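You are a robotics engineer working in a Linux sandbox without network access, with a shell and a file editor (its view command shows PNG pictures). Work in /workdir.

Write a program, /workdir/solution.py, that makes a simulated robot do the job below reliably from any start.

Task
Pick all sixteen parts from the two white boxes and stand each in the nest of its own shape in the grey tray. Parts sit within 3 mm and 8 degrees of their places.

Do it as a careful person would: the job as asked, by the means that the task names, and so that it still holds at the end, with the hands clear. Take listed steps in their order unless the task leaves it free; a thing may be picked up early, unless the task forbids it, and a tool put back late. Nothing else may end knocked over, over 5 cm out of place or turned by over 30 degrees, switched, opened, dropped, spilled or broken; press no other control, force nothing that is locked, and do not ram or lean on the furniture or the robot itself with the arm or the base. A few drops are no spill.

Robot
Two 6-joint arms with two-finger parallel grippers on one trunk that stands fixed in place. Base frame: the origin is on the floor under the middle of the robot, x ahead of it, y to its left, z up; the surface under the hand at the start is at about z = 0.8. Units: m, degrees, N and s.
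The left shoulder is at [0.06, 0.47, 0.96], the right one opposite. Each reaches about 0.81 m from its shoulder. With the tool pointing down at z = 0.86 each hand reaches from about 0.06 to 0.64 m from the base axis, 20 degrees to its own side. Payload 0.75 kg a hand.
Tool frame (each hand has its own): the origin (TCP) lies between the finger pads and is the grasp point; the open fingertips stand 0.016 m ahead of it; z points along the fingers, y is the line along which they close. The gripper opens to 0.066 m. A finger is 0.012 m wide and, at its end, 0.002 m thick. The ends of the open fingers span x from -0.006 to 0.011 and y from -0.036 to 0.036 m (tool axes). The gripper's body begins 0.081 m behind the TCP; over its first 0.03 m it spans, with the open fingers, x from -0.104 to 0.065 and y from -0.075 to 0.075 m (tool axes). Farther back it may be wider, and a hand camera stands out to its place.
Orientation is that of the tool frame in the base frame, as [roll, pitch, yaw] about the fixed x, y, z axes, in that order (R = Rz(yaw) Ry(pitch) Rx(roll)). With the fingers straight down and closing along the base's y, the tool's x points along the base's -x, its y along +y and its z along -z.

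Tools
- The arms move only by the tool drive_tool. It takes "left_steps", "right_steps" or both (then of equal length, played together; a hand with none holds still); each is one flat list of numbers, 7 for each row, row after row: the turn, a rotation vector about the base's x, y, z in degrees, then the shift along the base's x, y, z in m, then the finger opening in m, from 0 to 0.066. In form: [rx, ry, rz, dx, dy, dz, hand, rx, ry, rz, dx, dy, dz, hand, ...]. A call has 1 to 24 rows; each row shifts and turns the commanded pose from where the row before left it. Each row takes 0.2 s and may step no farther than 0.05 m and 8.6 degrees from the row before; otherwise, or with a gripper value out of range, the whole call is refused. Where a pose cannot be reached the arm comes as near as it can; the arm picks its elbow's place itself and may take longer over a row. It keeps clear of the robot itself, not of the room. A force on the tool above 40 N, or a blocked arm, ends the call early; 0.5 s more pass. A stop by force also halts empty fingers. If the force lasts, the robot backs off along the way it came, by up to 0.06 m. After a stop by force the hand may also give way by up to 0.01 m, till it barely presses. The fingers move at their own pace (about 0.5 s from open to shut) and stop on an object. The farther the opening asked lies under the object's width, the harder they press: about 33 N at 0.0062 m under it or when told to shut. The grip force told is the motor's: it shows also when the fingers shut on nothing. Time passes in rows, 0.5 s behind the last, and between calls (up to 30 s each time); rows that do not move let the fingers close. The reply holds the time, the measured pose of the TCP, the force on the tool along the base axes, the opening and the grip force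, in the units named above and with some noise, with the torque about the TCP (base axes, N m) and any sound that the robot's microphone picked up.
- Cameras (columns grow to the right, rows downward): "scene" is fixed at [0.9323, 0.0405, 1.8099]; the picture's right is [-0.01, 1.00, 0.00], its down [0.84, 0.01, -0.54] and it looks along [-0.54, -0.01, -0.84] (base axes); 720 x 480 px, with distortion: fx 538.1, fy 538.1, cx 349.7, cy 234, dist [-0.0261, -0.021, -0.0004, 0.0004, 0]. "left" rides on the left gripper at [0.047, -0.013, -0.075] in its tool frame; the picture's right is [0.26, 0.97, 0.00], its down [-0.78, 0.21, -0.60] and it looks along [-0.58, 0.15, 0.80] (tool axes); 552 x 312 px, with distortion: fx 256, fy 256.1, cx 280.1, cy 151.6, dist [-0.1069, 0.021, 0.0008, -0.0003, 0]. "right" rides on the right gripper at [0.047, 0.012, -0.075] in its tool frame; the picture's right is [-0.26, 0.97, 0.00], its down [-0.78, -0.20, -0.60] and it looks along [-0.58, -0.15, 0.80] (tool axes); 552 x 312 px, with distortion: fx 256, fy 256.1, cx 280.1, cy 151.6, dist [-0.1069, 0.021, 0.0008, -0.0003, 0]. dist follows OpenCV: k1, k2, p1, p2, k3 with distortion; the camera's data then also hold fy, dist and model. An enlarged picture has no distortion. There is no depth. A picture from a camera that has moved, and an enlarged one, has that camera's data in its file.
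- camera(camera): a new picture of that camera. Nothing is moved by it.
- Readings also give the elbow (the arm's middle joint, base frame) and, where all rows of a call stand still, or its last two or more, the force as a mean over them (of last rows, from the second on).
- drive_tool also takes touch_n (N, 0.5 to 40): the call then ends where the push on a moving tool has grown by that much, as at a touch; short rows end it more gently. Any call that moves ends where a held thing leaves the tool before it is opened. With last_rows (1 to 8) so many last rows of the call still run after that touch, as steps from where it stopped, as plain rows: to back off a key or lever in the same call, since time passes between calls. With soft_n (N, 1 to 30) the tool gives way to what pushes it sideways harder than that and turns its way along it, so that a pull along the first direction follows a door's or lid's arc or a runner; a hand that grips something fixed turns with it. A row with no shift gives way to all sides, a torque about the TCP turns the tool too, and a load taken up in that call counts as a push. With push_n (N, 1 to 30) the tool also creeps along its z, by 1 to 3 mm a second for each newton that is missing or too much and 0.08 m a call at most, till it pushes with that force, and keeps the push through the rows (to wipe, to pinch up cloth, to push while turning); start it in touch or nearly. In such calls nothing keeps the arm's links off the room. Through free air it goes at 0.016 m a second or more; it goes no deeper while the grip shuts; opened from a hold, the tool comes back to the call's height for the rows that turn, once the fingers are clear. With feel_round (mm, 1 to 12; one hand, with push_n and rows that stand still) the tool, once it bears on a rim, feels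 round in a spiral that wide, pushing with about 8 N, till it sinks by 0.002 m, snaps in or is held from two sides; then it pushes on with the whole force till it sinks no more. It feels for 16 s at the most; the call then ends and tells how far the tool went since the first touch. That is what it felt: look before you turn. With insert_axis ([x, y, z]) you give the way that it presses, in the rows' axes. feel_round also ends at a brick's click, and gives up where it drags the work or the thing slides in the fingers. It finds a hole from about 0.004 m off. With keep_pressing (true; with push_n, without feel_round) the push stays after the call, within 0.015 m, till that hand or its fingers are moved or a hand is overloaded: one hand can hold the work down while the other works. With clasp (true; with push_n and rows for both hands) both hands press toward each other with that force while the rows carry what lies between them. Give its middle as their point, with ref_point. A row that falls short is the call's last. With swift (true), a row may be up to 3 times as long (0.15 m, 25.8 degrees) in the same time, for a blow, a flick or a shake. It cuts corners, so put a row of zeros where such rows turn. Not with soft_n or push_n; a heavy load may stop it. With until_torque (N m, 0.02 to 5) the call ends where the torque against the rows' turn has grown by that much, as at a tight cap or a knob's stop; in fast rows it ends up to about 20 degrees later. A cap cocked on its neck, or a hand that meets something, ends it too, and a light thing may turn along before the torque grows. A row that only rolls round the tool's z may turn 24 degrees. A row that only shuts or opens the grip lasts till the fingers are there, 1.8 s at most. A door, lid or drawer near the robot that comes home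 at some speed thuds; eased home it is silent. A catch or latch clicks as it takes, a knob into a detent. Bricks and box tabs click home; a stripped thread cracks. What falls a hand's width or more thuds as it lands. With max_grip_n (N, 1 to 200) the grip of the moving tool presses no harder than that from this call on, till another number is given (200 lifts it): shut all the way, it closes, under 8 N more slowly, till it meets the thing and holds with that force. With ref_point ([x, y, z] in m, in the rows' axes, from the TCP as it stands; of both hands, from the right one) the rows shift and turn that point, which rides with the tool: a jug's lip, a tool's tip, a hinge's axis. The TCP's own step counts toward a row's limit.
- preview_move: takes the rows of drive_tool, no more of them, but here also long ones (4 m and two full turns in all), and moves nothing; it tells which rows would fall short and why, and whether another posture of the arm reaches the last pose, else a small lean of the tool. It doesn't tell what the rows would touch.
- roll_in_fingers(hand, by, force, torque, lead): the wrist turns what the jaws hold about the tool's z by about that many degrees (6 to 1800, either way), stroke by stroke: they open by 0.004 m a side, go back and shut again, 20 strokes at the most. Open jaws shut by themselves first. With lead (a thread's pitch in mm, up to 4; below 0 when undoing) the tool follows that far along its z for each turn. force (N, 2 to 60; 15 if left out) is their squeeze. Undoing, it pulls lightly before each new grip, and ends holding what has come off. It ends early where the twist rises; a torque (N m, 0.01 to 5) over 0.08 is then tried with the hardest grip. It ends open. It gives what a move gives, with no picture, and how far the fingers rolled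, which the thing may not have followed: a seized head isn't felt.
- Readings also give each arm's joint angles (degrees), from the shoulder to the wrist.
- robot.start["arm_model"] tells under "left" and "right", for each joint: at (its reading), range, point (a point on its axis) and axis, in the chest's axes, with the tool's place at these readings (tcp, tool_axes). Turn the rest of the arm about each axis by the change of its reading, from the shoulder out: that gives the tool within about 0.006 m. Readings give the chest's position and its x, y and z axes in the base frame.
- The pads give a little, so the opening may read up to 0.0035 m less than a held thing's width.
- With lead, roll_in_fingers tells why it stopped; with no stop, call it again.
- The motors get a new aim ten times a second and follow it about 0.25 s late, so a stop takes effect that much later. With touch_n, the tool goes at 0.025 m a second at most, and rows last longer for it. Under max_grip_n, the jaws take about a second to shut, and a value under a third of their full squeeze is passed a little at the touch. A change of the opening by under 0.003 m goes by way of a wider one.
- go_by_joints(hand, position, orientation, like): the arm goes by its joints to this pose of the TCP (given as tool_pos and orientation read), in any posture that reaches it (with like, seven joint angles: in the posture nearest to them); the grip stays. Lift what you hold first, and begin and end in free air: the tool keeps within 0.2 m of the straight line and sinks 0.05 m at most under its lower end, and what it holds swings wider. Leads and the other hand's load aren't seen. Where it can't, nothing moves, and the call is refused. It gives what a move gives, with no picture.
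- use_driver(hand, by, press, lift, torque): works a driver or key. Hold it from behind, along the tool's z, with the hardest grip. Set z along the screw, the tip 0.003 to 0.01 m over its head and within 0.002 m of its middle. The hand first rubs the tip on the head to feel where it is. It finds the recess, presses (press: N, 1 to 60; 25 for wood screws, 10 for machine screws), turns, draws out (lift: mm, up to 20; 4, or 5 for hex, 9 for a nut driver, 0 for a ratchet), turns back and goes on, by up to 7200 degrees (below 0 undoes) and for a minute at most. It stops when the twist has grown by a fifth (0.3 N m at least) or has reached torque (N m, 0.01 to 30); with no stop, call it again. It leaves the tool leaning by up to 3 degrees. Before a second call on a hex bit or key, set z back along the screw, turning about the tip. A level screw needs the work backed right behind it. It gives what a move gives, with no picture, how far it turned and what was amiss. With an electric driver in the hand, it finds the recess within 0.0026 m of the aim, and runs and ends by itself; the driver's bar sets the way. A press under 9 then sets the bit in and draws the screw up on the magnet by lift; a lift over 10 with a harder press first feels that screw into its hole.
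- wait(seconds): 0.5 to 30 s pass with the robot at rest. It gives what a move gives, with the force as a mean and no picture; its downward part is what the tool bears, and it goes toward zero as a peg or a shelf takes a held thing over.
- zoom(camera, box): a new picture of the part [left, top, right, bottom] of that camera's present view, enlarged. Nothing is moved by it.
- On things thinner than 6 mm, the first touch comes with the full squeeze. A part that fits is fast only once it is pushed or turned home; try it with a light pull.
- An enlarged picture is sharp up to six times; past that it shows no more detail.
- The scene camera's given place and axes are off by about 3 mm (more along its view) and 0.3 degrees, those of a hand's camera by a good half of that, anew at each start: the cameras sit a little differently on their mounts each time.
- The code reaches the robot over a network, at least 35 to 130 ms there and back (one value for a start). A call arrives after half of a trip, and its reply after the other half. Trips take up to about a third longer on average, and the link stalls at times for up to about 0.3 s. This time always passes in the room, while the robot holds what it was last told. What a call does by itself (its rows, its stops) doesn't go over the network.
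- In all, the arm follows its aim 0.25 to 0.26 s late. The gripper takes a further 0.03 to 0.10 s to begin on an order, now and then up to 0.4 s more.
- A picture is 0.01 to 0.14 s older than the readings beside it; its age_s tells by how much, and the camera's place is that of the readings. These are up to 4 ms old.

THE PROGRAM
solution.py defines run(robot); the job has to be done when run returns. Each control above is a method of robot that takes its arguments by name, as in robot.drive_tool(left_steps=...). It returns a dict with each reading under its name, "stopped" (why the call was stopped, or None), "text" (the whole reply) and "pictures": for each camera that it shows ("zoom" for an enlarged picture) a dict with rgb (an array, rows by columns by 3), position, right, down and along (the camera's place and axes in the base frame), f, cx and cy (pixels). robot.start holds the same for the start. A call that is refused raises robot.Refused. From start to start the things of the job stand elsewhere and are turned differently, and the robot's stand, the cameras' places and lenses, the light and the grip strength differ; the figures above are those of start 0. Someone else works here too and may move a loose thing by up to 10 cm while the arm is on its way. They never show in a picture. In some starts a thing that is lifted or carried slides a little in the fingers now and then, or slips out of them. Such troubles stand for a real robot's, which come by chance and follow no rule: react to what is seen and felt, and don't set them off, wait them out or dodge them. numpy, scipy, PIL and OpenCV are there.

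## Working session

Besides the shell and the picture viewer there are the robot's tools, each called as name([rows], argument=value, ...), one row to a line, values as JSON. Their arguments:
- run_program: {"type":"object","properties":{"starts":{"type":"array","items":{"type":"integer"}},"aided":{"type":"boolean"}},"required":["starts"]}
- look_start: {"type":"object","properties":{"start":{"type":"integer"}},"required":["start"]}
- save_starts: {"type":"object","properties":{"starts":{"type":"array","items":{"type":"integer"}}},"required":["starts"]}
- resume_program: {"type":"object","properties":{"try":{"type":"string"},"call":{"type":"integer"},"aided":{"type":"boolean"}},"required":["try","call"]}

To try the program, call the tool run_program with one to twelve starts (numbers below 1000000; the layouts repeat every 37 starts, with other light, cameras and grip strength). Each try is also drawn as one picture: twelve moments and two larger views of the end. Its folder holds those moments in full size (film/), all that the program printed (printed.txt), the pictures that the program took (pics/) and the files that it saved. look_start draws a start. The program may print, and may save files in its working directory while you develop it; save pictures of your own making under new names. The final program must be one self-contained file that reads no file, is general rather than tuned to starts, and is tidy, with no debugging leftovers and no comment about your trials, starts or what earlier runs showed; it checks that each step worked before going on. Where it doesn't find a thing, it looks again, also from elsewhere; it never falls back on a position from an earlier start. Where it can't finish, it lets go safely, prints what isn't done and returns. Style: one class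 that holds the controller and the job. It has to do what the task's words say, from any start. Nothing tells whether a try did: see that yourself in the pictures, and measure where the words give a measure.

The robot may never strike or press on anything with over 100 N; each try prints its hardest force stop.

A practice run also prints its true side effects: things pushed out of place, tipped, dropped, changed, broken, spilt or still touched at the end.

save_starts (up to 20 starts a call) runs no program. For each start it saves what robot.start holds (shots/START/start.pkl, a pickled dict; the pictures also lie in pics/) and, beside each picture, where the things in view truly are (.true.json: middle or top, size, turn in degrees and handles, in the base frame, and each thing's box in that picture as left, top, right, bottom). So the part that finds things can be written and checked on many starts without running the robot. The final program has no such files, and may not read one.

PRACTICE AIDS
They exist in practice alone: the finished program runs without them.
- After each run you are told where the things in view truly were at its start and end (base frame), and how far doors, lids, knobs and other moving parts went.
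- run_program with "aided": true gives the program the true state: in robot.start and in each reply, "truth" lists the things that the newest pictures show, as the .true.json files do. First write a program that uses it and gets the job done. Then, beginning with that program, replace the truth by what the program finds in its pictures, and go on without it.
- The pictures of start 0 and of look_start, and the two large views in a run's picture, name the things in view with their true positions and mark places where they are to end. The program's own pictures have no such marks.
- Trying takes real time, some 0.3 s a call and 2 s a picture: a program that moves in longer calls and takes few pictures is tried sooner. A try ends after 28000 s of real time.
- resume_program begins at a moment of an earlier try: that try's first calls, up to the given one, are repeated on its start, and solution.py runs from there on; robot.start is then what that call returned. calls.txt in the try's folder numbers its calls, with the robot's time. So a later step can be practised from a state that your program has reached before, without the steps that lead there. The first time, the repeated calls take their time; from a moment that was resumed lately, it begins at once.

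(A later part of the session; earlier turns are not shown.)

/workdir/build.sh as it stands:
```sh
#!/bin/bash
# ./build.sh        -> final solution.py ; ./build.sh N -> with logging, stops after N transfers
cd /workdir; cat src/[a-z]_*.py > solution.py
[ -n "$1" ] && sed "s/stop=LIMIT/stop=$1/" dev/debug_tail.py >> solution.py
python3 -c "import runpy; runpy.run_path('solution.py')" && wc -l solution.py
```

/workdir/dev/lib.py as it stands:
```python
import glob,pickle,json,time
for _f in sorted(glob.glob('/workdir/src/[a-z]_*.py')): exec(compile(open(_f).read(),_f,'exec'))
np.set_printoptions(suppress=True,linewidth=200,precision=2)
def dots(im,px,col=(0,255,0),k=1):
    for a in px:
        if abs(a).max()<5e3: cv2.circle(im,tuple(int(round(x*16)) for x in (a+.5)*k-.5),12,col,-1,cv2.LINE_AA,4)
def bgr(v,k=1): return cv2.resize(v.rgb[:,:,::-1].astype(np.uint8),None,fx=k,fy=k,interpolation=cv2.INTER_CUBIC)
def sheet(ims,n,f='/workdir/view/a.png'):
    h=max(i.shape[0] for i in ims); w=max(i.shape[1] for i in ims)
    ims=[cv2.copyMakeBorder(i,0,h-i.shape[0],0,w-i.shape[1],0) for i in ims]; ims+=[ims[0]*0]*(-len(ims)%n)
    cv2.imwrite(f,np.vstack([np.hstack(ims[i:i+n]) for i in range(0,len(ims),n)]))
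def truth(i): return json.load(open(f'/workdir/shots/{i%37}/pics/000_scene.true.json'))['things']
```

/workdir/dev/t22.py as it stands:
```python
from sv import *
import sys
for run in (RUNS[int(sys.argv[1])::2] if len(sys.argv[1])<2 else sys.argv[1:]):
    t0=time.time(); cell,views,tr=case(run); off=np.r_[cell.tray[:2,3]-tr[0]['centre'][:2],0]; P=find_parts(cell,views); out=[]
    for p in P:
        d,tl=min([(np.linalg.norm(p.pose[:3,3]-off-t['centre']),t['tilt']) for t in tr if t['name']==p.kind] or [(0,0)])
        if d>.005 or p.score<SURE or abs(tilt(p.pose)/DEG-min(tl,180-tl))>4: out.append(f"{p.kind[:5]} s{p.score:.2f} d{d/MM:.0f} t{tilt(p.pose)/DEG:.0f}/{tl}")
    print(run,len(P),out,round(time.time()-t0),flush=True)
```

```bash
cd /workdir && sed -n 128,162p src/f_job.py; cat dev/t15.py; cat dev/t23.py; cat dev/debug_tail.py | head -120
```

```text
            guess = spot_outline(self.scene, edges[::3], cell.tray, 0.12, np.arange(-45, 46, 2) * DEG) if moved else cell.tray
            view = self.tray_view(guess)
            tray = fit(view, lambda _: edges, guess, LEVEL, (8, 6, 4, 3, 2))
            if edge_support(view, *image_edges(view, tray, edges)[1:])[0] > 0.42:
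                if abs(apply(tray, edges[:, 0]) - apply(cell.tray, edges[:, 0])).max() > 1.5 * MM:
                    cell.tray = tray
                return view
        raise RuntimeError("the tray was not found")

    def locate_furniture(self):
        cell = self.cell
        if cell.bench is None:
            cell.bench = spot_outline(self.scene, BENCH_EDGES, shift(np.r_[cell.tray[:2, 3] - (0.16, 0.59), BENCH_Z]), 0.15)
        cell.boxes = [spot_outline(self.scene, BOX_EDGES, cell.bench @ shift((0.15, y, 0)), 0.11, np.arange(-8, 9, 2) * DEG)
                      for y in (0.28, 0.905)]

    def add_view(self, view, seeds):
        view.seeds = seeds[in_picture(view, project(view, seeds)) & on_bench(self.cell, seeds)]
        if len(view.seeds):
            self.views.append(view)

    def survey(self):
        """Find the tray, the furniture, the filled nests and the loose parts with the scene camera."""
        cell = self.cell
        self.park()
        view = self.find_tray() if cell.tray is None else self.follow_tray()
        self.locate_furniture()
        cell.filled = {nest for nest in range(len(NESTS)) if is_seated(view, cell.tray, nest)}
        cell.parts, self.views = [], []
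        if missing_kinds(cell, []):
            for centre in apply(cell.bench, grid((0.115, 0.355), np.arange(0.085, BENCH_SIZE[1], 0.21), [TRAY_SIZE[2]])):
                view = self.zoom(centre, (0.16, 0.135))
                if view:
                    view.before = self.first_views.setdefault(tuple(centre), view)
                    self.add_view(view, centre + SEED_STEP * grid(np.arange(-3.5, 4), range(-3, 4), [0]))
# planner test on true layouts
from lib import *
import sys
def cell_of(i):
    tr=truth(i); t=tr[0]; T=shift(np.r_[t['centre'][:2],TRAY_Z])@turn(Z*(t['yaw']+90)*DEG)
    s=pickle.load(open(f'shots/{i}/start.pkl','rb')); v=make_view(s['pictures']['scene'],camera_pose(s['pictures']['scene']))
    B=spot_outline(v,BENCH_EDGES,shift(np.r_[T[:2,3]-[.16,.59],.8]),.12); B=shift(np.r_[np.round((B[:2,3]-[.26,-.63])/.05)*.05+[.26,-.63],.8])
    bx=[spot_outline(v,BOX_EDGES,B@shift([.15,y,0]),.015) for y in(.28,.905)]
    P=[Record(kind=t['name'],shape=KINDS[t['name']],pose=shift(t['centre'])@turn(Z*t['yaw']*DEG)@turn(Y*t['tilt']*DEG)) for t in tr if t['name'] in KINDS]
    return s,Record(tray=T,bench=B,boxes=bx,parts=P,filled=set(),failures=[],phantoms=[])
if __name__=='__main__':
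  for i in map(int,sys.argv[1:]):
    s,cell=cell_of(i); arms=[make_arm('left',1,s),make_arm('right',-1,s)]; t0=time.time(); out=[]
    for k in range(40):
        m=plan_next(cell,arms,cell.parts)
        if not m: break
        L=[round(tilt(e.pose@m.grip.pose)/DEG) for e in(m.start,m.end)]
        out.append(m.arm.name[0]+(f"[{m.part.kind[:4]}>{m.nest} g{m.grip.cost:.0f} {m.start.cost:.0f}+{m.end.cost:.0f} {L[0]}/{L[1]}]" if m.cost>34 else "*"*(m.nest is None)+f'{m.cost:.0f}'))
        if m.nest is None: m.part.pose=m.end.pose
        else: cell.filled.add(m.nest); cell.parts=[p for p in cell.parts if p is not m.part]
    print(i,*out,'LEFT' if cell.parts else '',*[p.kind for p in cell.parts],f'{time.time()-t0:.0f}s',flush=True)
# the best grips of one part or nest, with what crowds them:  LAYOUT kind x y | LAYOUT nest N
from t15 import *
def report(cell,arms,p,n):
    B=obstacles(cell,p); print(p.kind,'bench',(apply(inverse(cell.bench),p.pose[:3,3])/MM).round(),'axis',p.pose[:3,2],'reach',[np.linalg.norm((p.pose[:3,3]-a.shoulder)[:2]).round(3).item() for a in arms]); out=[]
    for w in ways_to_take(cell,arms,p,1e9):
        for P,c0 in zip(w.poses,w.costs):
            if c0<np.inf: out.append((c0+min(crowding(w.arm,P@w.grip.pose,w.grip.width+6*MM,B),999),c0,w,P@w.grip.pose))
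    for c,c0,w,T in sorted(out,key=lambda o:o[0])[:n]+sorted(out,key=lambda o:o[1])[:1]:
        h=np.vstack([np.minimum(finger_points(w.grip.width+6*MM),(1,1,13*MM)),w.arm.palm.points]); d=np.array([distances(apply(T,h),[b],.02) for b in B]+[apply(T,h)[:,2]-.8]); j,k=np.unravel_index(d.argmin(),d.shape)
        print(f' {w.arm.name[0]} crowd {c-c0:.0f} strain {c0-w.grip.cost:.0f} g{w.grip.cost:.0f} w{w.grip.width/MM:.0f} z{T[:3,2]} y{T[2,1]:.2f} q{(backward(w.arm,T)/DEG).astype(int)} body {j} d{d.min()/MM:.1f} at {(h[k]/MM).astype(int)}')
if __name__=='__main__':
  for a in ' '.join(sys.argv[1:]).split(','):
    a=a.split(); s,cell=cell_of(int(a[0])); arms=[make_arm('left',1,s),make_arm('right',-1,s)]
    if a[1]=='nest': k=NESTS[int(a[2])][0]; p=Record(kind=k,shape=KINDS[k],pose=seat(cell.tray,int(a[2])))
    else: p=max([p for p in cell.parts if p.kind.startswith(a[1])],key=lambda p:p.pose[0,3]-.2*p.pose[1,3]+tilt(p.pose))
    cell.parts=[p]; report(cell,arms,p,3)


# ======== development only
import pickle as _pk, time as _tm, traceback as _tb, os as _os
cv2.setNumThreads(1)
np.set_printoptions(suppress=True, linewidth=200, precision=1)
_D = Record(calls=[], t=0.0, truth=None, log=None, stop=LIMIT, t0=_tm.process_time(), n=0, fits=None, recent=[], found=[], cache=[], hook=None)
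def _log(*a):
    s = f"[{len(_D.calls)} {_D.t:.0f}s c{_tm.process_time()-_D.t0:.0f}] " + " ".join(f"{x:.2f}" if isinstance(x, (float, np.floating)) else str(x) for x in a)
    if _D.log: _D.log.write(s + "\n"); _D.log.flush()
class _Rec:
    def __init__(s, r): s.r, s.start, s.Refused = r, r.start, r.Refused
    def __getattr__(s, name):
        def f(**kw):
            r = getattr(s.r, name)(**kw)
            c = dict(r); c["pictures"] = {k: {a: b for a, b in p.items() if a != "rgb"} for k, p in (r.get("pictures") or {}).items()}
            _D.calls.append((name, kw, c)); _D.t = r.get("time_s", _D.t)
            if r.get("pictures"): _D.truth = r.get("truth")
            if name == "drive_tool":
                if r["stopped"] or any(not l.startswith(("left_", "right_", "chest", "time_s")) and "joints allow" not in l for l in r["text"].split("\n")): _log("  REPLY", r["stopped"], [l for l in r["text"].split("\n") if not l.startswith(("left_", "right_", "chest", "time_s")) and "joints allow" not in l])
                _D.last = r
            return r
        return f
def _d(A, B): d = difference(A, B); return np.r_[d[:3] / MM, d[3:] / DEG]
def _wrap(owner, name, after=None, before=None):
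    old = getattr(owner, name) if owner else globals()[name]
    def new(*a, **k):
        b = before(*a, **k) if before else None
        try: r = old(*a, **k)
        except RuntimeError as e:
            if not getattr(e, "seen", 0): _log("FAIL", name, e, _sc()); e.seen = 1
            raise
        if after: after(r, b, *a, **k)
        return r
    setattr(owner, name, new) if owner else globals().__setitem__(name, new)
def _sc():
    s = '/'.join(f'{100*f.score:.0f}' for f in _D.recent[-2:]); _D.recent = []; return s
def _mp(r, b, *a, **k):
    _D.fits = r; _D.recent = _D.recent[-1:] + [r]
    if _D.hook: _D.hook("match", r, a, k)
_wrap(None, "match_part", _mp)
_wrap(None, "tray_support", lambda r, b, *a: (setattr(_D, "sup", r), _D.hook and _D.hook("tray", r, a, {})))
_wrap(None, "learn_errors", lambda r, b, arm, cam: _log("calib", arm.name, b, _D.sup[0], _D.sup[1]), lambda arm, cam: _d(cam, true_pose(arm, arm.joints) @ lens(arm)))
_wrap(None, "is_seated", lambda r, b, view, tray, nest: (r or nest in _D.job.cell.filled) and _log("  seated", nest, NESTS[nest][0], r, _sc(), _d(_D.fits.pose, seat(tray, nest))[[0, 1, 5]]))
_wrap(Job, "survey", lambda r, b, s: _log("SURVEY tray", s.cell.tray[:2, 3] / MM, "filled", len(s.cell.filled), "; ".join(f"{p.kind[:5]} {p.pose[0,3]/MM:.0f},{p.pose[1,3]/MM:.0f} t{tilt(p.pose)/DEG:.0f} s{p.score*100:.0f}" for p in s.cell.parts), "MISSING", missing_kinds(s.cell, s.cell.parts)))
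def _tr(s, m):
    _D.n += 1
    if _D.n > _D.stop: raise SystemExit
    _log("MOVE", m.arm.name, m.part.kind, m.part.pose[:2, 3] / MM, "nest", m.nest, "w", round(m.grip.width / MM), "cost", m.start.cost, m.end.cost, "lean", [round(tilt(e.pose @ m.grip.pose) / DEG) for e in (m.start, m.end)], "q5", [round(backward(m.arm, e.pose @ m.grip.pose)[5] / DEG) for e in (m.start, m.end)])
_wrap(Job, "transfer", None, _tr)
_wrap(Job, "see_part", lambda r, b, s, arm, p, w: _log("  part", _sc(), _d(p.pose, b)), lambda s, arm, p, w: p.pose)
_wrap(Job, "see_load", lambda r, b, s, arm, *a, **k: _log("  load", _sc(), _d(arm.load.held, b), "w", arm.width / MM), lambda s, arm, *a, **k: arm.load.held)
def _st(r, b, s, arm, view, tray, nest):
    x = ""
    if arm.load:
        P = true_pose(arm, arm.joints) @ arm.load.held; G = nearest_twin(arm.load.shape, seat(r, nest), P); f = shift(-Z * np.sign(P[2, 2]) * arm.load.shape.height / 2)
        x = f"miss {_d(P @ f, G @ f) - [0, 0, 16, 0, 0, 0]}"; _D.goal = G @ f, f
    _log("  tray", _D.sup[0], _D.sup[1], _d(seat(r, nest), seat(tray, nest))[[0, 1, 2, 5]], x)
_wrap(Job, "see_tray", _st)
def _sr(r, b, s, arm, target, pace=0.4, pressing=False):
    if pressing and hasattr(_D, "goal"): _log("  PRESS", _d(true_pose(arm, arm.joints) @ arm.load.held @ _D.goal[1], _D.goal[0]) - [0, 0, 16, 0, 0, 0], "F", _D.last[arm.name + "_ft_force"])
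    else: _log("  steer", _d(true_pose(arm, arm.joints), target))
_wrap(Job, "steer", _sr)
_wrap(Job, "travel", lambda r, b, s, arm, target: _log("  travel", _d(true_pose(arm, arm.joints), target)))
_fp = find_parts
def find_parts(*a):
    r = [Record(**p, shape=KINDS[p["kind"]]) for p in _D.cache.pop(0)] if _D.cache else _fp(*a)
    _D.found.append([{k: v for k, v in vars(p).items() if k != "shape"} for p in r]); _D.recent = []
    return r
for _n in ("work", "approach", "pick", "insert", "set_down"): _wrap(Job, _n)
def run(robot):
    _D.log = _D.log or open("log.txt", "w")
    try:
        _D.job = Job(_Rec(robot)); _D.job.run()
    except SystemExit: pass
    finally:
        if not _D.hook: _pk.dump((robot.start, _D.calls, _D.found), open("out.pkl", "wb"))
        _log("END rss", __import__("resource").getrusage(0).ru_maxrss // 1024)
```

```bash
cd /workdir && ./build.sh 45 && cd dev && export OMP_NUM_THREADS=1 && (timeout 560 python t22.py 0 > /tmp/t22_0.txt 2>&1 & timeout 560 python t22.py 1 > /tmp/t22_1.txt 2>&1; wait); cat /tmp/t22_0.txt /tmp/t22_1.txt | cut -c1-260
```

```text
1670 solution.py
008_start1 16 ['feed  s0.92 d5 t0/0', 'corne s0.85 d5 t0/0', 'feed  s0.84 d6 t19/19'] 21
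008_start5 16 ['guide s0.70 d280 t33/0'] 58
008_start9 16 ['feed  s0.92 d5 t0/0'] 16
008_start20 16 [] 17
008_start28 16 ['feed  s0.95 d5 t0/0', 'squar s0.62 d1 t0/0'] 25
008_start35 16 ['feed  s0.92 d8 t0/0', 'feed  s0.91 d7 t0/0'] 16
013_start0 16 ['feed  s0.90 d5 t0/0'] 18
013_start3 15 ['squar s0.67 d1 t0/0'] 36
013_start8 16 [] 18
008_start4 16 [] 16
008_start6 16 ['pushe s0.72 d0 t0/0'] 68
008_start12 16 ['guide s0.71 d2 t6/0'] 16
008_start23 16 ['feed  s0.92 d6 t0/0', 'corne s0.89 d6 t0/0', 'feed  s0.84 d7 t0/0'] 17
008_start31 16 ['feed  s0.93 d5 t0/0', 'corne s0.87 d6 t0/0'] 17
008_start37 16 [] 18
013_start2 16 [] 20
013_start7 16 ['feed  s0.92 d5 t0/0'] 18
013_start9 16 ['feed  s0.97 d5 t0/0'] 18
```

run_program(starts=[5,11,12,20,23], aided=true)

```text
start 5: the program ran to its end; ended at 1060 s after 652 calls; force stops 0; side effects: none; picture: runs/015_start5/film.png
truly, at the start (base frame, m): grey nest tray middle [0.508, -0.074, 0.811], turned -88.0 degrees; hex spacer middle [0.584, -0.416, 0.822], turned -94.0 degrees; hex spacer middle [0.373, 0.2, 0.818], turned -47.0 degrees; hex spacer middle [0.599, 0.303, 0.822], turned 21.0 degrees; round billet middle [0.374, 0.08, 0.819], turned -136.0 degrees; round billet middle [0.585, 0.375, 0.819], turned 111.0 degrees; guide pin middle [0.556, 0.308, 0.825], turned 149.0 degrees; guide pin middle [0.462, 0.266, 0.825], turned -147.0 degrees; square block middle [0.536, -0.471, 0.824], turned 151.0 degrees; square block middle [0.681, -0.382, 0.813], turned 57.0 degrees; corner stop middle [0.482, 0.397, 0.818], turned -95.0 degrees; corner stop middle [0.445, -0.469, 0.822], turned 176.0 degrees; clamp wedge middle [0.402, 0.38, 0.818], turned 128.0 degrees; clamp wedge middle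 [0.492, -0.345, 0.822], turned -120.0 degrees; feed cam middle [0.442, -0.573, 0.818], turned 38.0 degrees; feed cam middle [0.375, -0.46, 0.818], turned 67.0 degrees
truly, at the end (base frame, m): grey nest tray middle [0.508, -0.074, 0.811], turned -88.0 degrees; hex spacer middle [0.453, -0.103, 0.826], turned -88.0 degrees; hex spacer middle [0.504, 0.038, 0.826], turned -58.0 degrees; hex spacer middle [0.563, -0.071, 0.826], turned -57.0 degrees; round billet middle [0.447, 0.064, 0.827], turned 156.0 degrees; round billet middle [0.507, -0.074, 0.827], turned 87.0 degrees; guide pin middle [0.454, -0.159, 0.829], turned 51.0 degrees; guide pin middle [0.506, -0.018, 0.829], turned 164.0 degrees; square block middle [0.511, -0.186, 0.828], turned -177.0 degrees; square block middle [0.509, -0.129, 0.828], turned -178.0 degrees; corner stop middle [0.564, -0.13, 0.826], turned -178.0 degrees; corner stop middle [0.459, -0.218, 0.826], turned -88.0 degrees; clamp wedge middle [0.448, 0.007, 0.826], turned 92.0 degrees; clamp wedge middle [0.562, -0.017, 0.826], turned -178.0 degrees; feed cam middle [0.568, -0.188, 0.826], turned -176.0 degrees; feed cam middle [0.565, 0.039, 0.826], turned -88.0 degrees
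Looking again, because the hex spacer is not seen standing in its nest.
Looking again, because the guide pin is not where it was seen.
Looking again, because the fingers did not get round the square block.
Looking again, because the square block cannot be put down there as it is held.
Looking again, because the square block is not where it was seen.
Looking again, because the guide pin is not where it was seen.
Looking again, because the guide pin is not where it was seen.
Looking again, because the guide pin is not where it was seen.
All sixteen parts stand in their nests.

start 11: the program ran to its end; ended at 872 s after 587 calls; force stops 0; side effects: none; picture: runs/015_start11/film.png
truly, at the start (base frame, m): grey nest tray middle [0.553, -0.075, 0.811], turned -93.0 degrees; hex spacer middle [0.68, -0.422, 0.822], turned -58.0 degrees; hex spacer middle [0.474, 0.291, 0.822], turned 15.0 degrees; hex spacer middle [0.548, 0.405, 0.818], turned 36.0 degrees; round billet middle [0.428, 0.243, 0.819], turned 174.0 degrees; round billet middle [0.53, 0.287, 0.823], turned 179.0 degrees; guide pin middle [0.578, 0.227, 0.825], turned 1.0 degrees; guide pin middle [0.68, 0.218, 0.821], turned -89.0 degrees; square block middle [0.429, -0.487, 0.82], turned -109.0 degrees; square block middle [0.696, -0.259, 0.82], turned -45.0 degrees; corner stop middle [0.474, 0.364, 0.818], turned -93.0 degrees; corner stop middle [0.493, -0.35, 0.822], turned -172.0 degrees; clamp wedge middle [0.535, 0.186, 0.822], turned 56.0 degrees; clamp wedge middle [0.46, -0.577, 0.818], turned -59.0 degrees; feed cam middle [0.514, -0.42, 0.822], turned -44.0 degrees; feed cam middle [0.638, -0.323, 0.822], turned -96.0 degrees
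truly, at the end (base frame, m): grey nest tray middle [0.553, -0.075, 0.811], turned -93.0 degrees; hex spacer middle [0.495, -0.099, 0.826], turned 27.0 degrees; hex spacer middle [0.608, -0.079, 0.826], turned 57.0 degrees; hex spacer middle [0.56, 0.037, 0.826], turned -3.0 degrees; round billet middle [0.505, 0.068, 0.827], turned 143.0 degrees; round billet middle [0.552, -0.074, 0.827], turned -150.0 degrees; guide pin middle [0.491, -0.156, 0.829], turned -37.0 degrees; guide pin middle [0.556, -0.019, 0.829], turned -146.0 degrees; square block middle [0.546, -0.186, 0.828], turned -93.0 degrees; square block middle [0.55, -0.131, 0.828], turned -3.0 degrees; corner stop middle [0.603, -0.136, 0.826], turned 177.0 degrees; corner stop middle [0.49, -0.214, 0.826], turned -93.0 degrees; clamp wedge middle [0.613, -0.023, 0.826], turned 177.0 degrees; clamp wedge middle [0.5, 0.012, 0.826], turned 87.0 degrees; feed cam middle [0.602, -0.194, 0.826], turned 177.0 degrees; feed cam middle [0.62, 0.033, 0.826], turned -93.0 degrees
Looking again, because the feed cam is not where it was seen.
Looking again, because the clamp wedge cannot be put down there as it is held.
All sixteen parts stand in their nests.

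start 12: the program ran to its end; ended at 710 s after 502 calls; force stops 0; side effects: none; picture: runs/015_start12/film.png
truly, at the start (base frame, m): grey nest tray middle [0.431, 0.132, 0.811], turned 90.0 degrees; hex spacer middle [0.279, -0.199, 0.818], turned -173.0 degrees; hex spacer middle [0.341, 0.417, 0.822], turned 112.0 degrees; hex spacer middle [0.274, 0.381, 0.818], turned 148.0 degrees; round billet middle [0.371, 0.499, 0.823], turned 105.0 degrees; round billet middle [0.307, 0.588, 0.819], turned -76.0 degrees; guide pin middle [0.453, 0.365, 0.825], turned 74.0 degrees; guide pin middle [0.485, 0.516, 0.825], turned -56.0 degrees; square block middle [0.541, -0.295, 0.82], turned 89.0 degrees; square block middle [0.299, -0.347, 0.82], turned 9.0 degrees; corner stop middle [0.366, 0.599, 0.818], turned -29.0 degrees; corner stop middle [0.326, -0.398, 0.818], turned -90.0 degrees; clamp wedge middle [0.376, 0.35, 0.822], turned -124.0 degrees; clamp wedge middle [0.415, -0.27, 0.822], turned -13.0 degrees; feed cam middle [0.483, -0.143, 0.822], turned 59.0 degrees; feed cam middle [0.632, -0.096, 0.818], turned 27.0 degrees
truly, at the end (base frame, m): grey nest tray middle [0.431, 0.132, 0.811], turned 90.0 degrees; hex spacer middle [0.431, 0.02, 0.826], turned -120.0 degrees; hex spacer middle [0.487, 0.159, 0.826], turned 90.0 degrees; hex spacer middle [0.375, 0.131, 0.826], turned 119.0 degrees; round billet middle [0.486, -0.008, 0.827], turned -13.0 degrees; round billet middle [0.431, 0.132, 0.827], turned -147.0 degrees; guide pin middle [0.488, 0.215, 0.829], turned 61.0 degrees; guide pin middle [0.43, 0.076, 0.829], turned -110.0 degrees; square block middle [0.432, 0.187, 0.828], turned 180.0 degrees;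 square block middle [0.432, 0.244, 0.828], turned 180.0 degrees; corner stop middle [0.378, 0.19, 0.826], turned 0.0 degrees; corner stop middle [0.486, 0.273, 0.826], turned 90.0 degrees; clamp wedge middle [0.375, 0.076, 0.826], turned -1.0 degrees; clamp wedge middle [0.488, 0.047, 0.826], turned -90.0 degrees; feed cam middle [0.37, 0.019, 0.826], turned 90.0 degrees; feed cam middle [0.375, 0.249, 0.826], turned -2.0 degrees
All sixteen parts stand in their nests.

start 20: the program ran to its end; ended at 626 s after 448 calls; force stops 0; side effects: none; picture: runs/015_start20/film.png
truly, at the start (base frame, m): grey nest tray middle [0.484, 0.02, 0.811], turned -92.0 degrees; hex spacer middle [0.569, -0.442, 0.811], turned 92.0 degrees; hex spacer middle [0.513, 0.386, 0.822], turned 79.0 degrees; hex spacer middle [0.44, 0.252, 0.822], turned 127.0 degrees; round billet middle [0.543, 0.267, 0.823], turned -91.0 degrees; round billet middle [0.456, 0.522, 0.819], turned -3.0 degrees; guide pin middle [0.35, 0.063, 0.821], turned 166.0 degrees; guide pin middle [0.507, 0.495, 0.821], turned 112.0 degrees; square block middle [0.327, -0.348, 0.82], turned -4.0 degrees; square block middle [0.355, -0.14, 0.82], turned -51.0 degrees; corner stop middle [0.378, 0.529, 0.818], turned 75.0 degrees; corner stop middle [0.528, -0.246, 0.822], turned -89.0 degrees; clamp wedge middle [0.458, 0.47, 0.818], turned 92.0 degrees; clamp wedge middle [0.407, -0.333, 0.822], turned 127.0 degrees; feed cam middle [0.358, -0.474, 0.818], turned 177.0 degrees; feed cam middle [0.349, -0.061, 0.818], turned -12.0 degrees
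truly, at the end (base frame, m): grey nest tray middle [0.484, 0.02, 0.811], turned -92.0 degrees; hex spacer middle [0.541, 0.019, 0.826], turned -2.0 degrees; hex spacer middle [0.487, 0.132, 0.826], turned -1.0 degrees; hex spacer middle [0.427, -0.007, 0.826], turned 148.0 degrees; round billet middle [0.485, 0.019, 0.827], turned -144.0 degrees; round billet middle [0.432, 0.162, 0.827], turned -17.0 degrees; guide pin middle [0.486, 0.076, 0.829], turned 176.0 degrees; guide pin middle [0.427, -0.063, 0.829], turned 66.0 degrees; square block middle [0.483, -0.036, 0.828], turned 89.0 degrees; square block middle [0.48, -0.092, 0.828], turned -91.0 degrees; corner stop middle [0.536, -0.04, 0.826], turned 179.0 degrees; corner stop middle [0.427, -0.121, 0.826], turned -92.0 degrees; clamp wedge middle [0.43, 0.105, 0.826], turned 88.0 degrees; clamp wedge middle [0.542, 0.073, 0.826], turned 178.0 degrees; feed cam middle [0.536, -0.099, 0.826], turned 178.0 degrees; feed cam middle [0.549, 0.13, 0.826], turned -95.0 degrees
All sixteen parts stand in their nests.

start 23: the program ran to its end; ended at 966 s after 681 calls; force stops 1, the hardest at 40 N; side effects: none; picture: runs/015_start23/film.png
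truly, at the start (base frame, m): grey nest tray middle [0.483, -0.097, 0.811], turned -91.0 degrees; hex spacer middle [0.387, -0.328, 0.822], turned -39.0 degrees; hex spacer middle [0.342, 0.185, 0.818], turned -19.0 degrees; hex spacer middle [0.553, 0.381, 0.818], turned 97.0 degrees; round billet middle [0.331, 0.285, 0.819], turned 59.0 degrees; round billet middle [0.351, 0.379, 0.819], turned -71.0 degrees; guide pin middle [0.549, 0.154, 0.825], turned 4.0 degrees; guide pin middle [0.457, 0.295, 0.825], turned 82.0 degrees; square block middle [0.33, -0.354, 0.82], turned -111.0 degrees; square block middle [0.493, -0.532, 0.82], turned 80.0 degrees; corner stop middle [0.448, 0.399, 0.818], turned 26.0 degrees; corner stop middle [0.386, -0.596, 0.818], turned -90.0 degrees; clamp wedge middle [0.395, 0.273, 0.822], turned -98.0 degrees; clamp wedge middle [0.604, -0.379, 0.813], turned 2.0 degrees; feed cam middle [0.605, -0.488, 0.818], turned -15.0 degrees; feed cam middle [0.4, -0.482, 0.822], turned -138.0 degrees
truly, at the end (base frame, m): grey nest tray middle [0.483, -0.097, 0.811], turned -91.0 degrees; hex spacer middle [0.428, -0.123, 0.826], turned -30.0 degrees; hex spacer middle [0.54, -0.097, 0.826], turned -120.0 degrees; hex spacer middle [0.485, 0.016, 0.826], turned 59.0 degrees; round billet middle [0.483, -0.096, 0.827], turned -42.0 degrees; round billet middle [0.429, 0.044, 0.827], turned -61.0 degrees; guide pin middle [0.427, -0.18, 0.829], turned -30.0 degrees; guide pin middle [0.484, -0.041, 0.829], turned 63.0 degrees; square block middle [0.482, -0.209, 0.828], turned -90.0 degrees; square block middle [0.482, -0.153, 0.828], turned -1.0 degrees; corner stop middle [0.536, -0.156, 0.826], turned 179.0 degrees; corner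 stop middle [0.429, -0.238, 0.826], turned -91.0 degrees; clamp wedge middle [0.427, -0.012, 0.826], turned 89.0 degrees; clamp wedge middle [0.54, -0.042, 0.826], turned -1.0 degrees; feed cam middle [0.62, -0.487, 0.818], turned -36.0 degrees; feed cam middle [0.538, -0.214, 0.826], turned 180.0 degrees
Looking again, because the right arm was stopped (stopped in row 1 (right hand): the force on the tool passed its limit at 40 N (the readings are from after the stop); the commanded pose is now the measured one).
Looking again, because the fingers did not close on the feed cam.
Not done: no part in the nest for feed cam
```

```bash
cd /workdir && grep -n "FAIL\|SURVEY\|END" runs/015_start23/log.txt | cut -c1-250; grep -n "MOVE" runs/015_start23/log.txt | tail -8 | cut -c1-200; grep -h END runs/015_*/log.txt
```

```text
3:[17 8s c20] SURVEY tray [476.8 -93.9] filled 0 feed  388,-477 t0 s94; round 346,383 t0 s93; corne 442,399 t0 s93; hex s 548,384 t0 s92; guide 451,299 t0 s92; clamp 390,277 t0 s89; pushe 339,-207 t0 s89; corne 374,-591 t0 s88; feed  595,-491 t0 s86;
553:[497 763s c59] FAIL steer the right arm was stopped (stopped in row 1 (right hand): the force on the tool passed its limit at 40 N (the readings are from after the stop); the commanded pose is now the measured one) 
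573:[514 769s c62] SURVEY tray [476.8 -93.9] filled 15 feed  595,-491 t0 s85 MISSING []
588:[523 792s c65] FAIL pick the fingers did not close on the feed cam 
607:[540 799s c70] SURVEY tray [476.8 -93.9] filled 15 feed  608,-490 t0 s104 MISSING []
623:[555 811s c78] SURVEY tray [476.8 -93.9] filled 15 feed  608,-490 t1 s104 MISSING []
639:[570 822s c87] SURVEY tray [476.8 -93.9] filled 15 feed  608,-490 t1 s105 MISSING []
655:[585 834s c98] SURVEY tray [476.8 -93.9] filled 15 feed  608,-490 t0 s104 MISSING []
671:[600 848s c110] SURVEY tray [476.8 -93.9] filled 15 feed  608,-490 t1 s103 MISSING []
687:[615 863s c120] SURVEY tray [476.8 -93.9] filled 15  MISSING ['feed cam']
703:[630 874s c128] SURVEY tray [476.8 -93.9] filled 15  MISSING ['feed cam']
756:[681 966s c144] END rss 685
391:[354 527s c38] MOVE left guide pin [543.2 156.6] nest None w 18 cost 2.99 0.00 lean [0, 0] q5 [-54, -2]
406:[370 555s c39] MOVE right guide pin [347.9   3.2] nest 1 w 18 cost 0.15 0.00 lean [0, 0] q5 [-46, -5]
437:[395 590s c41] MOVE left hex spacer [335.8 188.5] nest None w 26 cost 7.29 0.00 lean [0, 0] q5 [56, 28]
452:[411 615s c42] MOVE right hex spacer [347.4   3.4] nest 13 w 22 cost 0.88 3.57 lean [15, 15] q5 [-2, -25]
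477:[432 648s c51] MOVE right clamp wedge [ 595.5 -378.2] nest None w 31 cost 11.26 0.08 lean [1, 0] q5 [-81, 59]
491:[447 681s c55] MOVE left clamp wedge [347.3   3.7] nest 14 w 34 cost 25.58 22.10 lean [37, 52] q5 [-79, -80]
544:[489 746s c59] MOVE right feed cam [ 594.8 -490.9] nest None w 34 cost 66.86 5.06 lean [30, 30] q5 [-81, 107]
574:[514 769s c65] MOVE right feed cam [ 594.8 -490.8] nest None w 34 cost 70.84 6.44 lean [37, 38] q5 [85, -29]
[587 872s c120] END rss 783
[502 710s c42] END rss 526
[448 626s c55] END rss 564
[681 966s c144] END rss 685
[652 1060s c375] END rss 774
```

View /workdir/runs/015_start23/film.png

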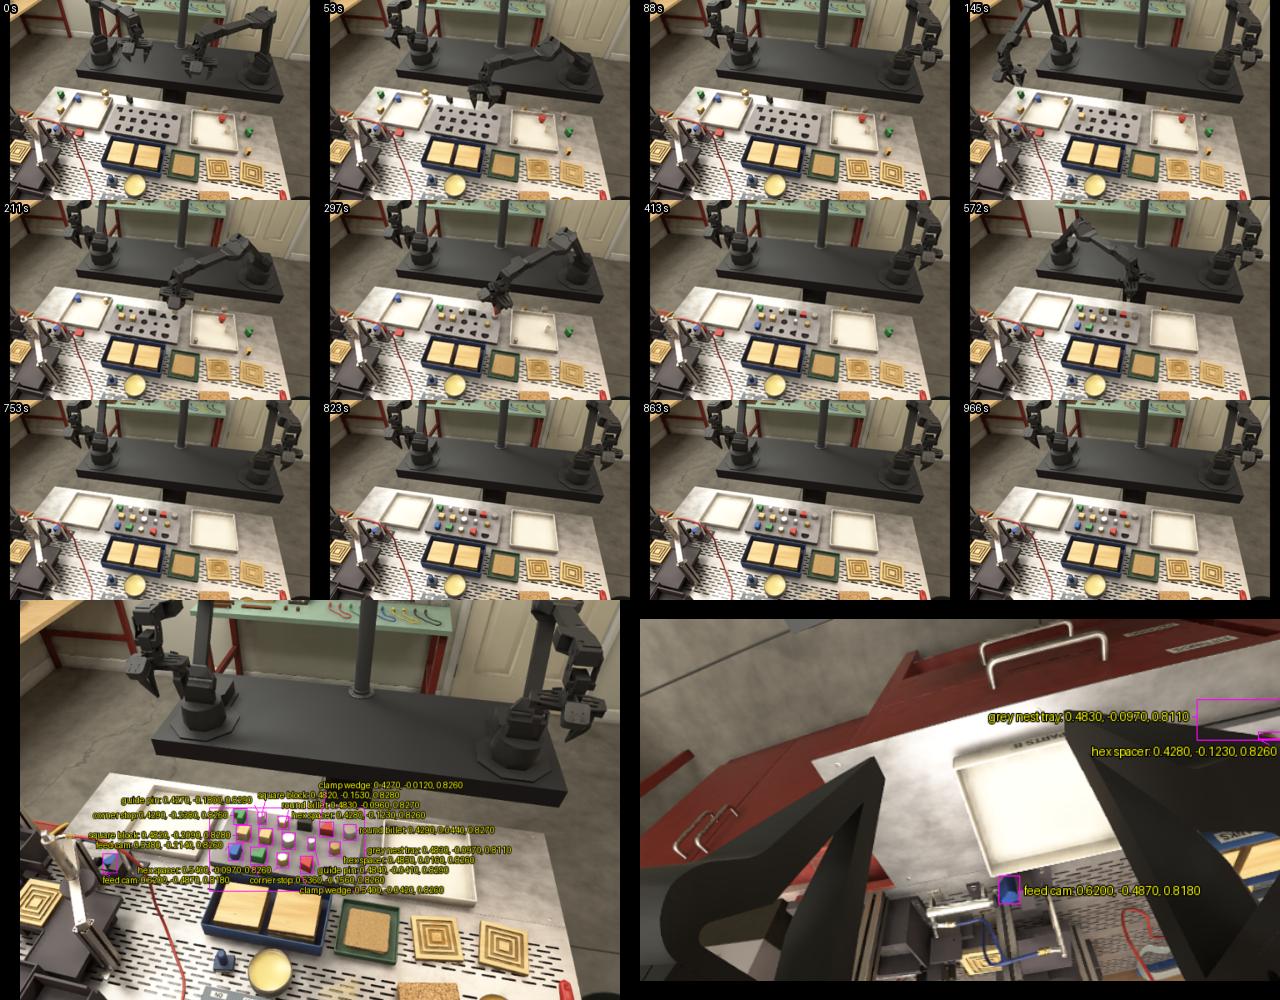

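```bash
cd /workdir && sed -n '544,554p;574,589p' runs/015_start23/log.txt | cut -c1-170; ls runs/015_start23/pics | awk -F_ '$1>=485 && $1<=545' | tr '\n' ' '; cat dev/replay.py | head -40
```

```text
[489 746s c59] MOVE right feed cam [ 594.8 -490.9] nest None w 34 cost 66.86 5.06 lean [30, 30] q5 [-81, 107]
[490 753s c59]   travel [ 0.  -0.4 -0.6  0.1 -0.2  0.2]
[491 757s c59]   travel [-0.5  0.4 -0.4 -0.2  0.2 -0.2]
[492 757s c59]   part 80 [ 4.4  2.5  0.2  0.  -0.  -0.1]
[493 759s c59]   steer [ 0.2 -0.3  0.1 -0.3  0.1 -0.2]
[494 759s c59]   part 87 [-0.3 -0.2  0.7 -0.   0.   0.2]
[495 761s c59]   steer [-1.6 -5.8 10.7  0.1 -0.2 -0.2]
[496 762s c59]   steer [-1.2 -6.  10.5  0.1 -0.3 -0.3]
[497 763s c59]   REPLY stopped in row 1 (right hand): the force on the tool passed its limit at 40 N (the readings are from after the stop); the commanded pose is now the
[497 763s c59] FAIL steer the right arm was stopped (stopped in row 1 (right hand): the force on the tool passed its limit at 40 N (the readings are from after the stop);
[499 766s c59]   REPLY None ['stops so far: 1, the hardest at 40 N']
[514 769s c65] MOVE right feed cam [ 594.8 -490.8] nest None w 34 cost 70.84 6.44 lean [37, 38] q5 [85, -29]
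[515 782s c65]   REPLY None ['stops so far: 1, the hardest at 40 N']
[516 783s c65]   REPLY None ['stops so far: 1, the hardest at 40 N']
[516 783s c65]   travel [ 0.5 -1.5 -0.9  0.2 -0.2 -0.3]
[517 783s c65]   part 87 [ 3.7  2.1  0.   0.  -0.   0.1]
[518 785s c65]   REPLY None ['stops so far: 1, the hardest at 40 N']
[518 785s c65]   steer [ 0.1  0.5 -0.9  0.1 -0.1 -0.4]
[519 785s c65]   part 95 [ 0.  -0.5  0.1  0.  -0.  -0.3]
[520 787s c65]   REPLY None ['stops so far: 1, the hardest at 40 N']
[520 787s c65]   steer [-0.8 -1.   1.1  0.  -0.3 -0.1]
[521 788s c65]   REPLY None ['stops so far: 1, the hardest at 40 N']
[522 790s c65]   REPLY None ['stops so far: 1, the hardest at 40 N']
[523 792s c65]   REPLY None ['stops so far: 1, the hardest at 40 N']
[523 792s c65]   steer [ 0.5  1.4 -0.5 -0.2 -0.1  0.1]
[523 792s c65] FAIL pick the fingers did not close on the feed cam 
[525 798s c65]   REPLY None ['stops so far: 1, the hardest at 40 N']
486_right.json 486_right.png 491_right.json 491_right.png 495_left.json 495_left.png 497_left.json 497_left.png 501_left.json 501_left.png 504_left.json 504_left.png 506_left.json 506_left.png 508_left.json 508_left.png 510_left.json 510_left.png 513_left.json 513_left.png 515_left.json 515_left.png 518_left.json 518_left.png 521_left.json 521_left.png 523_left.json 523_left.png 526_left.json 526_left.png 528_left.json 528_left.png 530_left.json 530_left.png 534_left.json 534_left.png 538_right.json 538_right.png 540_right.json 540_right.png """replay.py RUN call [call...] : replays a logged run with its own solution.py and draws what was fitted at these picture calls"""
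import sys,pickle,runpy,glob,cv2,numpy as np,os
run=sys.argv[1]; want=[int(a) for a in sys.argv[2:]]; d=f'/workdir/runs/{run}'
st,calls,found=pickle.load(open(d+'/out.pkl','rb')); G={'__name__':'x'}; exec(compile(open(os.environ.get('SRC',d+'/solution.py')).read(),'solution.py','exec'),G)
D=G['_D']; ims={}; files=iter(sorted([f for f in glob.glob(d+'/pics/*.png') if not os.path.basename(f).startswith('000')],key=lambda f:int(os.path.basename(f).split('_')[0])))
class R:
    start=st; Refused=KeyError; i=0
    def __getattr__(s,name):
        def f(**kw):
            if s.i>=max(want): raise SystemExit
            n,k,r=calls[s.i]; s.i+=1; assert n==name,(s.i,n,name); r=dict(r)
            r['pictures']={c:{**p,'rgb':cv2.imread(next(files))[:,:,::-1].copy()} for c,p in r['pictures'].items()}
            return r
        return f
def dots(im,px,col):
    for a in px:
        if abs(a).max()<5e3: cv2.circle(im,tuple(int(round(x*16)) for x in a),14,col,-1,cv2.LINE_AA,4)
def hook(kind,r,a,k):
    n=len(D.calls)
    if n not in want: return
    v=a[0]; im=ims.setdefault(n,(255*(v.rgb[:,:,::-1]/255.)**.8).astype(np.uint8).copy())
    if kind=='match' and r and im.shape==v.rgb.shape: dots(im,G['image_edges'](v,r.pose,G['visible_edges'](v,a[1],r.pose,a[5] if len(a)>5 else ())[0])[1],(0,255,0))
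    if kind=='tray' and r[0]: dots(im,G['image_edges'](v,a[1],G['nest_edges'](*a))[1],(0,0,255))
    cv2.putText(im,str(n),(3,im.shape[0]-5),0,.6,(255,0,255),2)
D.hook=hook; D.cache=found; D.log=open('/tmp/replay.txt','w'); G['run'](R())
L=list(ims.values()); n=2 if len(L)<7 else 3
h=max(i.shape[0] for i in L); w=max(i.shape[1] for i in L); L=[cv2.copyMakeBorder(i,0,h-i.shape[0],0,w-i.shape[1],0) for i in L]; L+=[L[0]*0]*(-len(L)%n)
cv2.imwrite('/workdir/view/a.png',np.vstack([np.hstack(L[i:i+n]) for i in range(0,len(L),n)]))
```

```bash
cd /workdir && OMP_NUM_THREADS=1 timeout 500 python dev/replay.py 015_start23 492 494 517 519 && python -c "
import pickle
st,c,f=pickle.load(open('runs/015_start23/out.pkl','rb'))
for i in range(518,523): print(i+1,c[i][0],c[i][2].get('right_width'),c[i][2].get('right_ft_force'),c[i][2].get('right_tool_pos'))
"
```

```text
Looking again, because the right arm was stopped (stopped in row 1 (right hand): the force on the tool passed its limit at 40 N (the readings are from after the stop); the commanded pose is now the measured one).
519 camera None None None
520 drive_tool 0.0394 [-7.7, 0.3, 4.9] [0.5892, -0.5001, 0.8351]
521 drive_tool 0.0 [-4.4, 1.1, 1.6] [0.5903, -0.4999, 0.8341]
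522 drive_tool 0.0391 [-9.1, 0.9, 3.6] [0.5895, -0.4992, 0.8343]
523 drive_tool 0.04 [5.2, -0.3, -0.8] [0.5703, -0.5184, 0.882]
```

View /workdir/view/a.png

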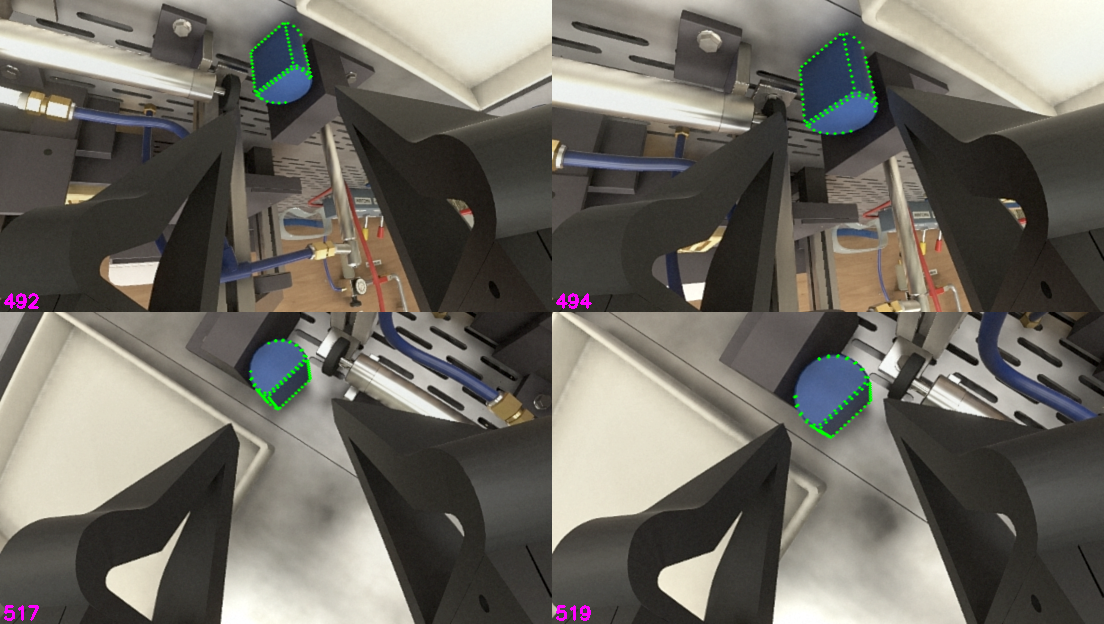

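```bash
cd /workdir && grep -n "FAIL\|SURVEY" runs/015_start5/log.txt | cut -c1-220; grep -n "FAIL" runs/015_start11/log.txt | cut -c1-200; n=$(grep -n "not seen standing" runs/015_start5/log.txt | head -1 | cut -d: -f1); sed -n "$((n-12)),$((n+0))p" runs/015_start5/log.txt | cut -c1-150
```

```text
3:[17 7s c54] SURVEY tray [502.2 -78.3] filled 0 feed  373,-467 t0 s94; clamp 398,376 t0 s93; clamp 486,-349 t0 s92; corne 441,-472 t0 s92; round 580,370 t0 s91; corne 476,395 t0 s90; squar 529,-476 t0 s90; feed  438,-58
226:[215 320s c63] FAIL insert the hex spacer is not seen standing in its nest 
236:[231 325s c85] SURVEY tray [502.2 -78.3] filled 8 feed  373,-467 t0 s95; round 580,370 t0 s94; clamp 486,-349 t0 s91; corne 476,395 t0 s90; squar 674,-387 t90 s84; guide 458,262 t0 s76; hex s 596,297 t0 s73; guide 55
239:[233 354s c87] FAIL see_part the guide pin is not where it was seen 0
249:[249 359s c135] SURVEY tray [502.2 -78.3] filled 8 feed  373,-467 t0 s94; clamp 486,-349 t0 s92; corne 476,395 t0 s90; round 580,370 t0 s90; squar 674,-387 t90 s85; guide 458,262 t0 s75; hex s 596,297 t0 s74; guide 5
471:[456 720s c160] FAIL pick the fingers did not get round the square block 
488:[473 728s c207] SURVEY tray [502.2 -78.3] filled 14 squar 674,-387 t90 s84; guide 411,-525 t90 s71 MISSING []
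501:[485 774s c209] FAIL set_down the square block cannot be put down there as it is held 
523:[510 789s c229] SURVEY tray [502.2 -78.3] filled 14 squar 602,-575 t90 s110; guide 410,-524 t88 s75 MISSING []
526:[512 814s c230] FAIL see_part the square block is not where it was seen 0
543:[529 820s c248] SURVEY tray [502.2 -78.3] filled 14 squar 538,-588 t90 s114; guide 407,-522 t83 s85 MISSING []
570:[553 878s c252] FAIL see_part the guide pin is not where it was seen 49
588:[570 883s c289] SURVEY tray [502.2 -78.3] filled 15 guide 410,-524 t88 s79 MISSING []
591:[572 918s c293] FAIL see_part the guide pin is not where it was seen 47
609:[589 923s c328] SURVEY tray [502.2 -78.3] filled 15 guide 454,-197 t65 s74 MISSING []
612:[592 963s c328] FAIL see_part the guide pin is not where it was seen 0
629:[609 972s c372] SURVEY tray [502.2 -78.3] filled 15 guide 552,303 t0 s69 MISSING []
690:[652 1060s c375] SURVEY tray [502.2 -78.3] filled 16  MISSING []
123:[127 199s c30] FAIL see_part the feed cam is not where it was seen 0
579:[534 815s c112] FAIL insert the clamp wedge cannot be put down there as it is held 
[207 310s c63]   load 88/88 [ 0.1 -0.  -0.   0.   0.1 -0. ] w 21.70
[207 310s c63]   tray 75 0.88 [-0.  -0.1 -0.1  0. ] miss [-0.5  1.9 38.8  0.1  0.4  0.1]
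[208 312s c63]   steer [ 1.3 -0.2  0.   0.4  0.2  0.1]
[209 312s c63]   load 85/84 [ 0.1 -0.  -0.   0.   0.1 -0. ] w 21.70
[209 312s c63]   tray 61 0.86 [0.5 0.  0.2 0. ] miss [0.6 0.1 3.8 0.5 0.3 0.1]
[210 314s c63]   PRESS [ 0.   0.8 -8.7  0.4  0.1  0.2] F [2.1, -1.4, 0.7]
[211 314s c63]   load 80/79 [-0.1  0.1  0.  -0.  -0.1  0. ] w 21.70
[211 314s c63]   tray 55 0.85 [ 0.9 -0.6 -0.3 -0.1] miss [-0.8  1.4 -8.4  0.3  0.   0.3]
[212 315s c63]   PRESS [ -0.2   1.  -13.4   0.3   0.    0.3] F [-1.5, 2.8, 3.4]
[214 320s c63]   steer [ 3.1 -2.7  6.  -0.7 -0.9  0.1]
[215 320s c63]   tray 136 0.87 [-0.7  0.3 -0.1  0. ] 
[215 320s c63]   seated 10 hex spacer False 0 [0. 0. 0.]
[215 320s c63] FAIL insert the hex spacer is not seen standing in its nest 
```

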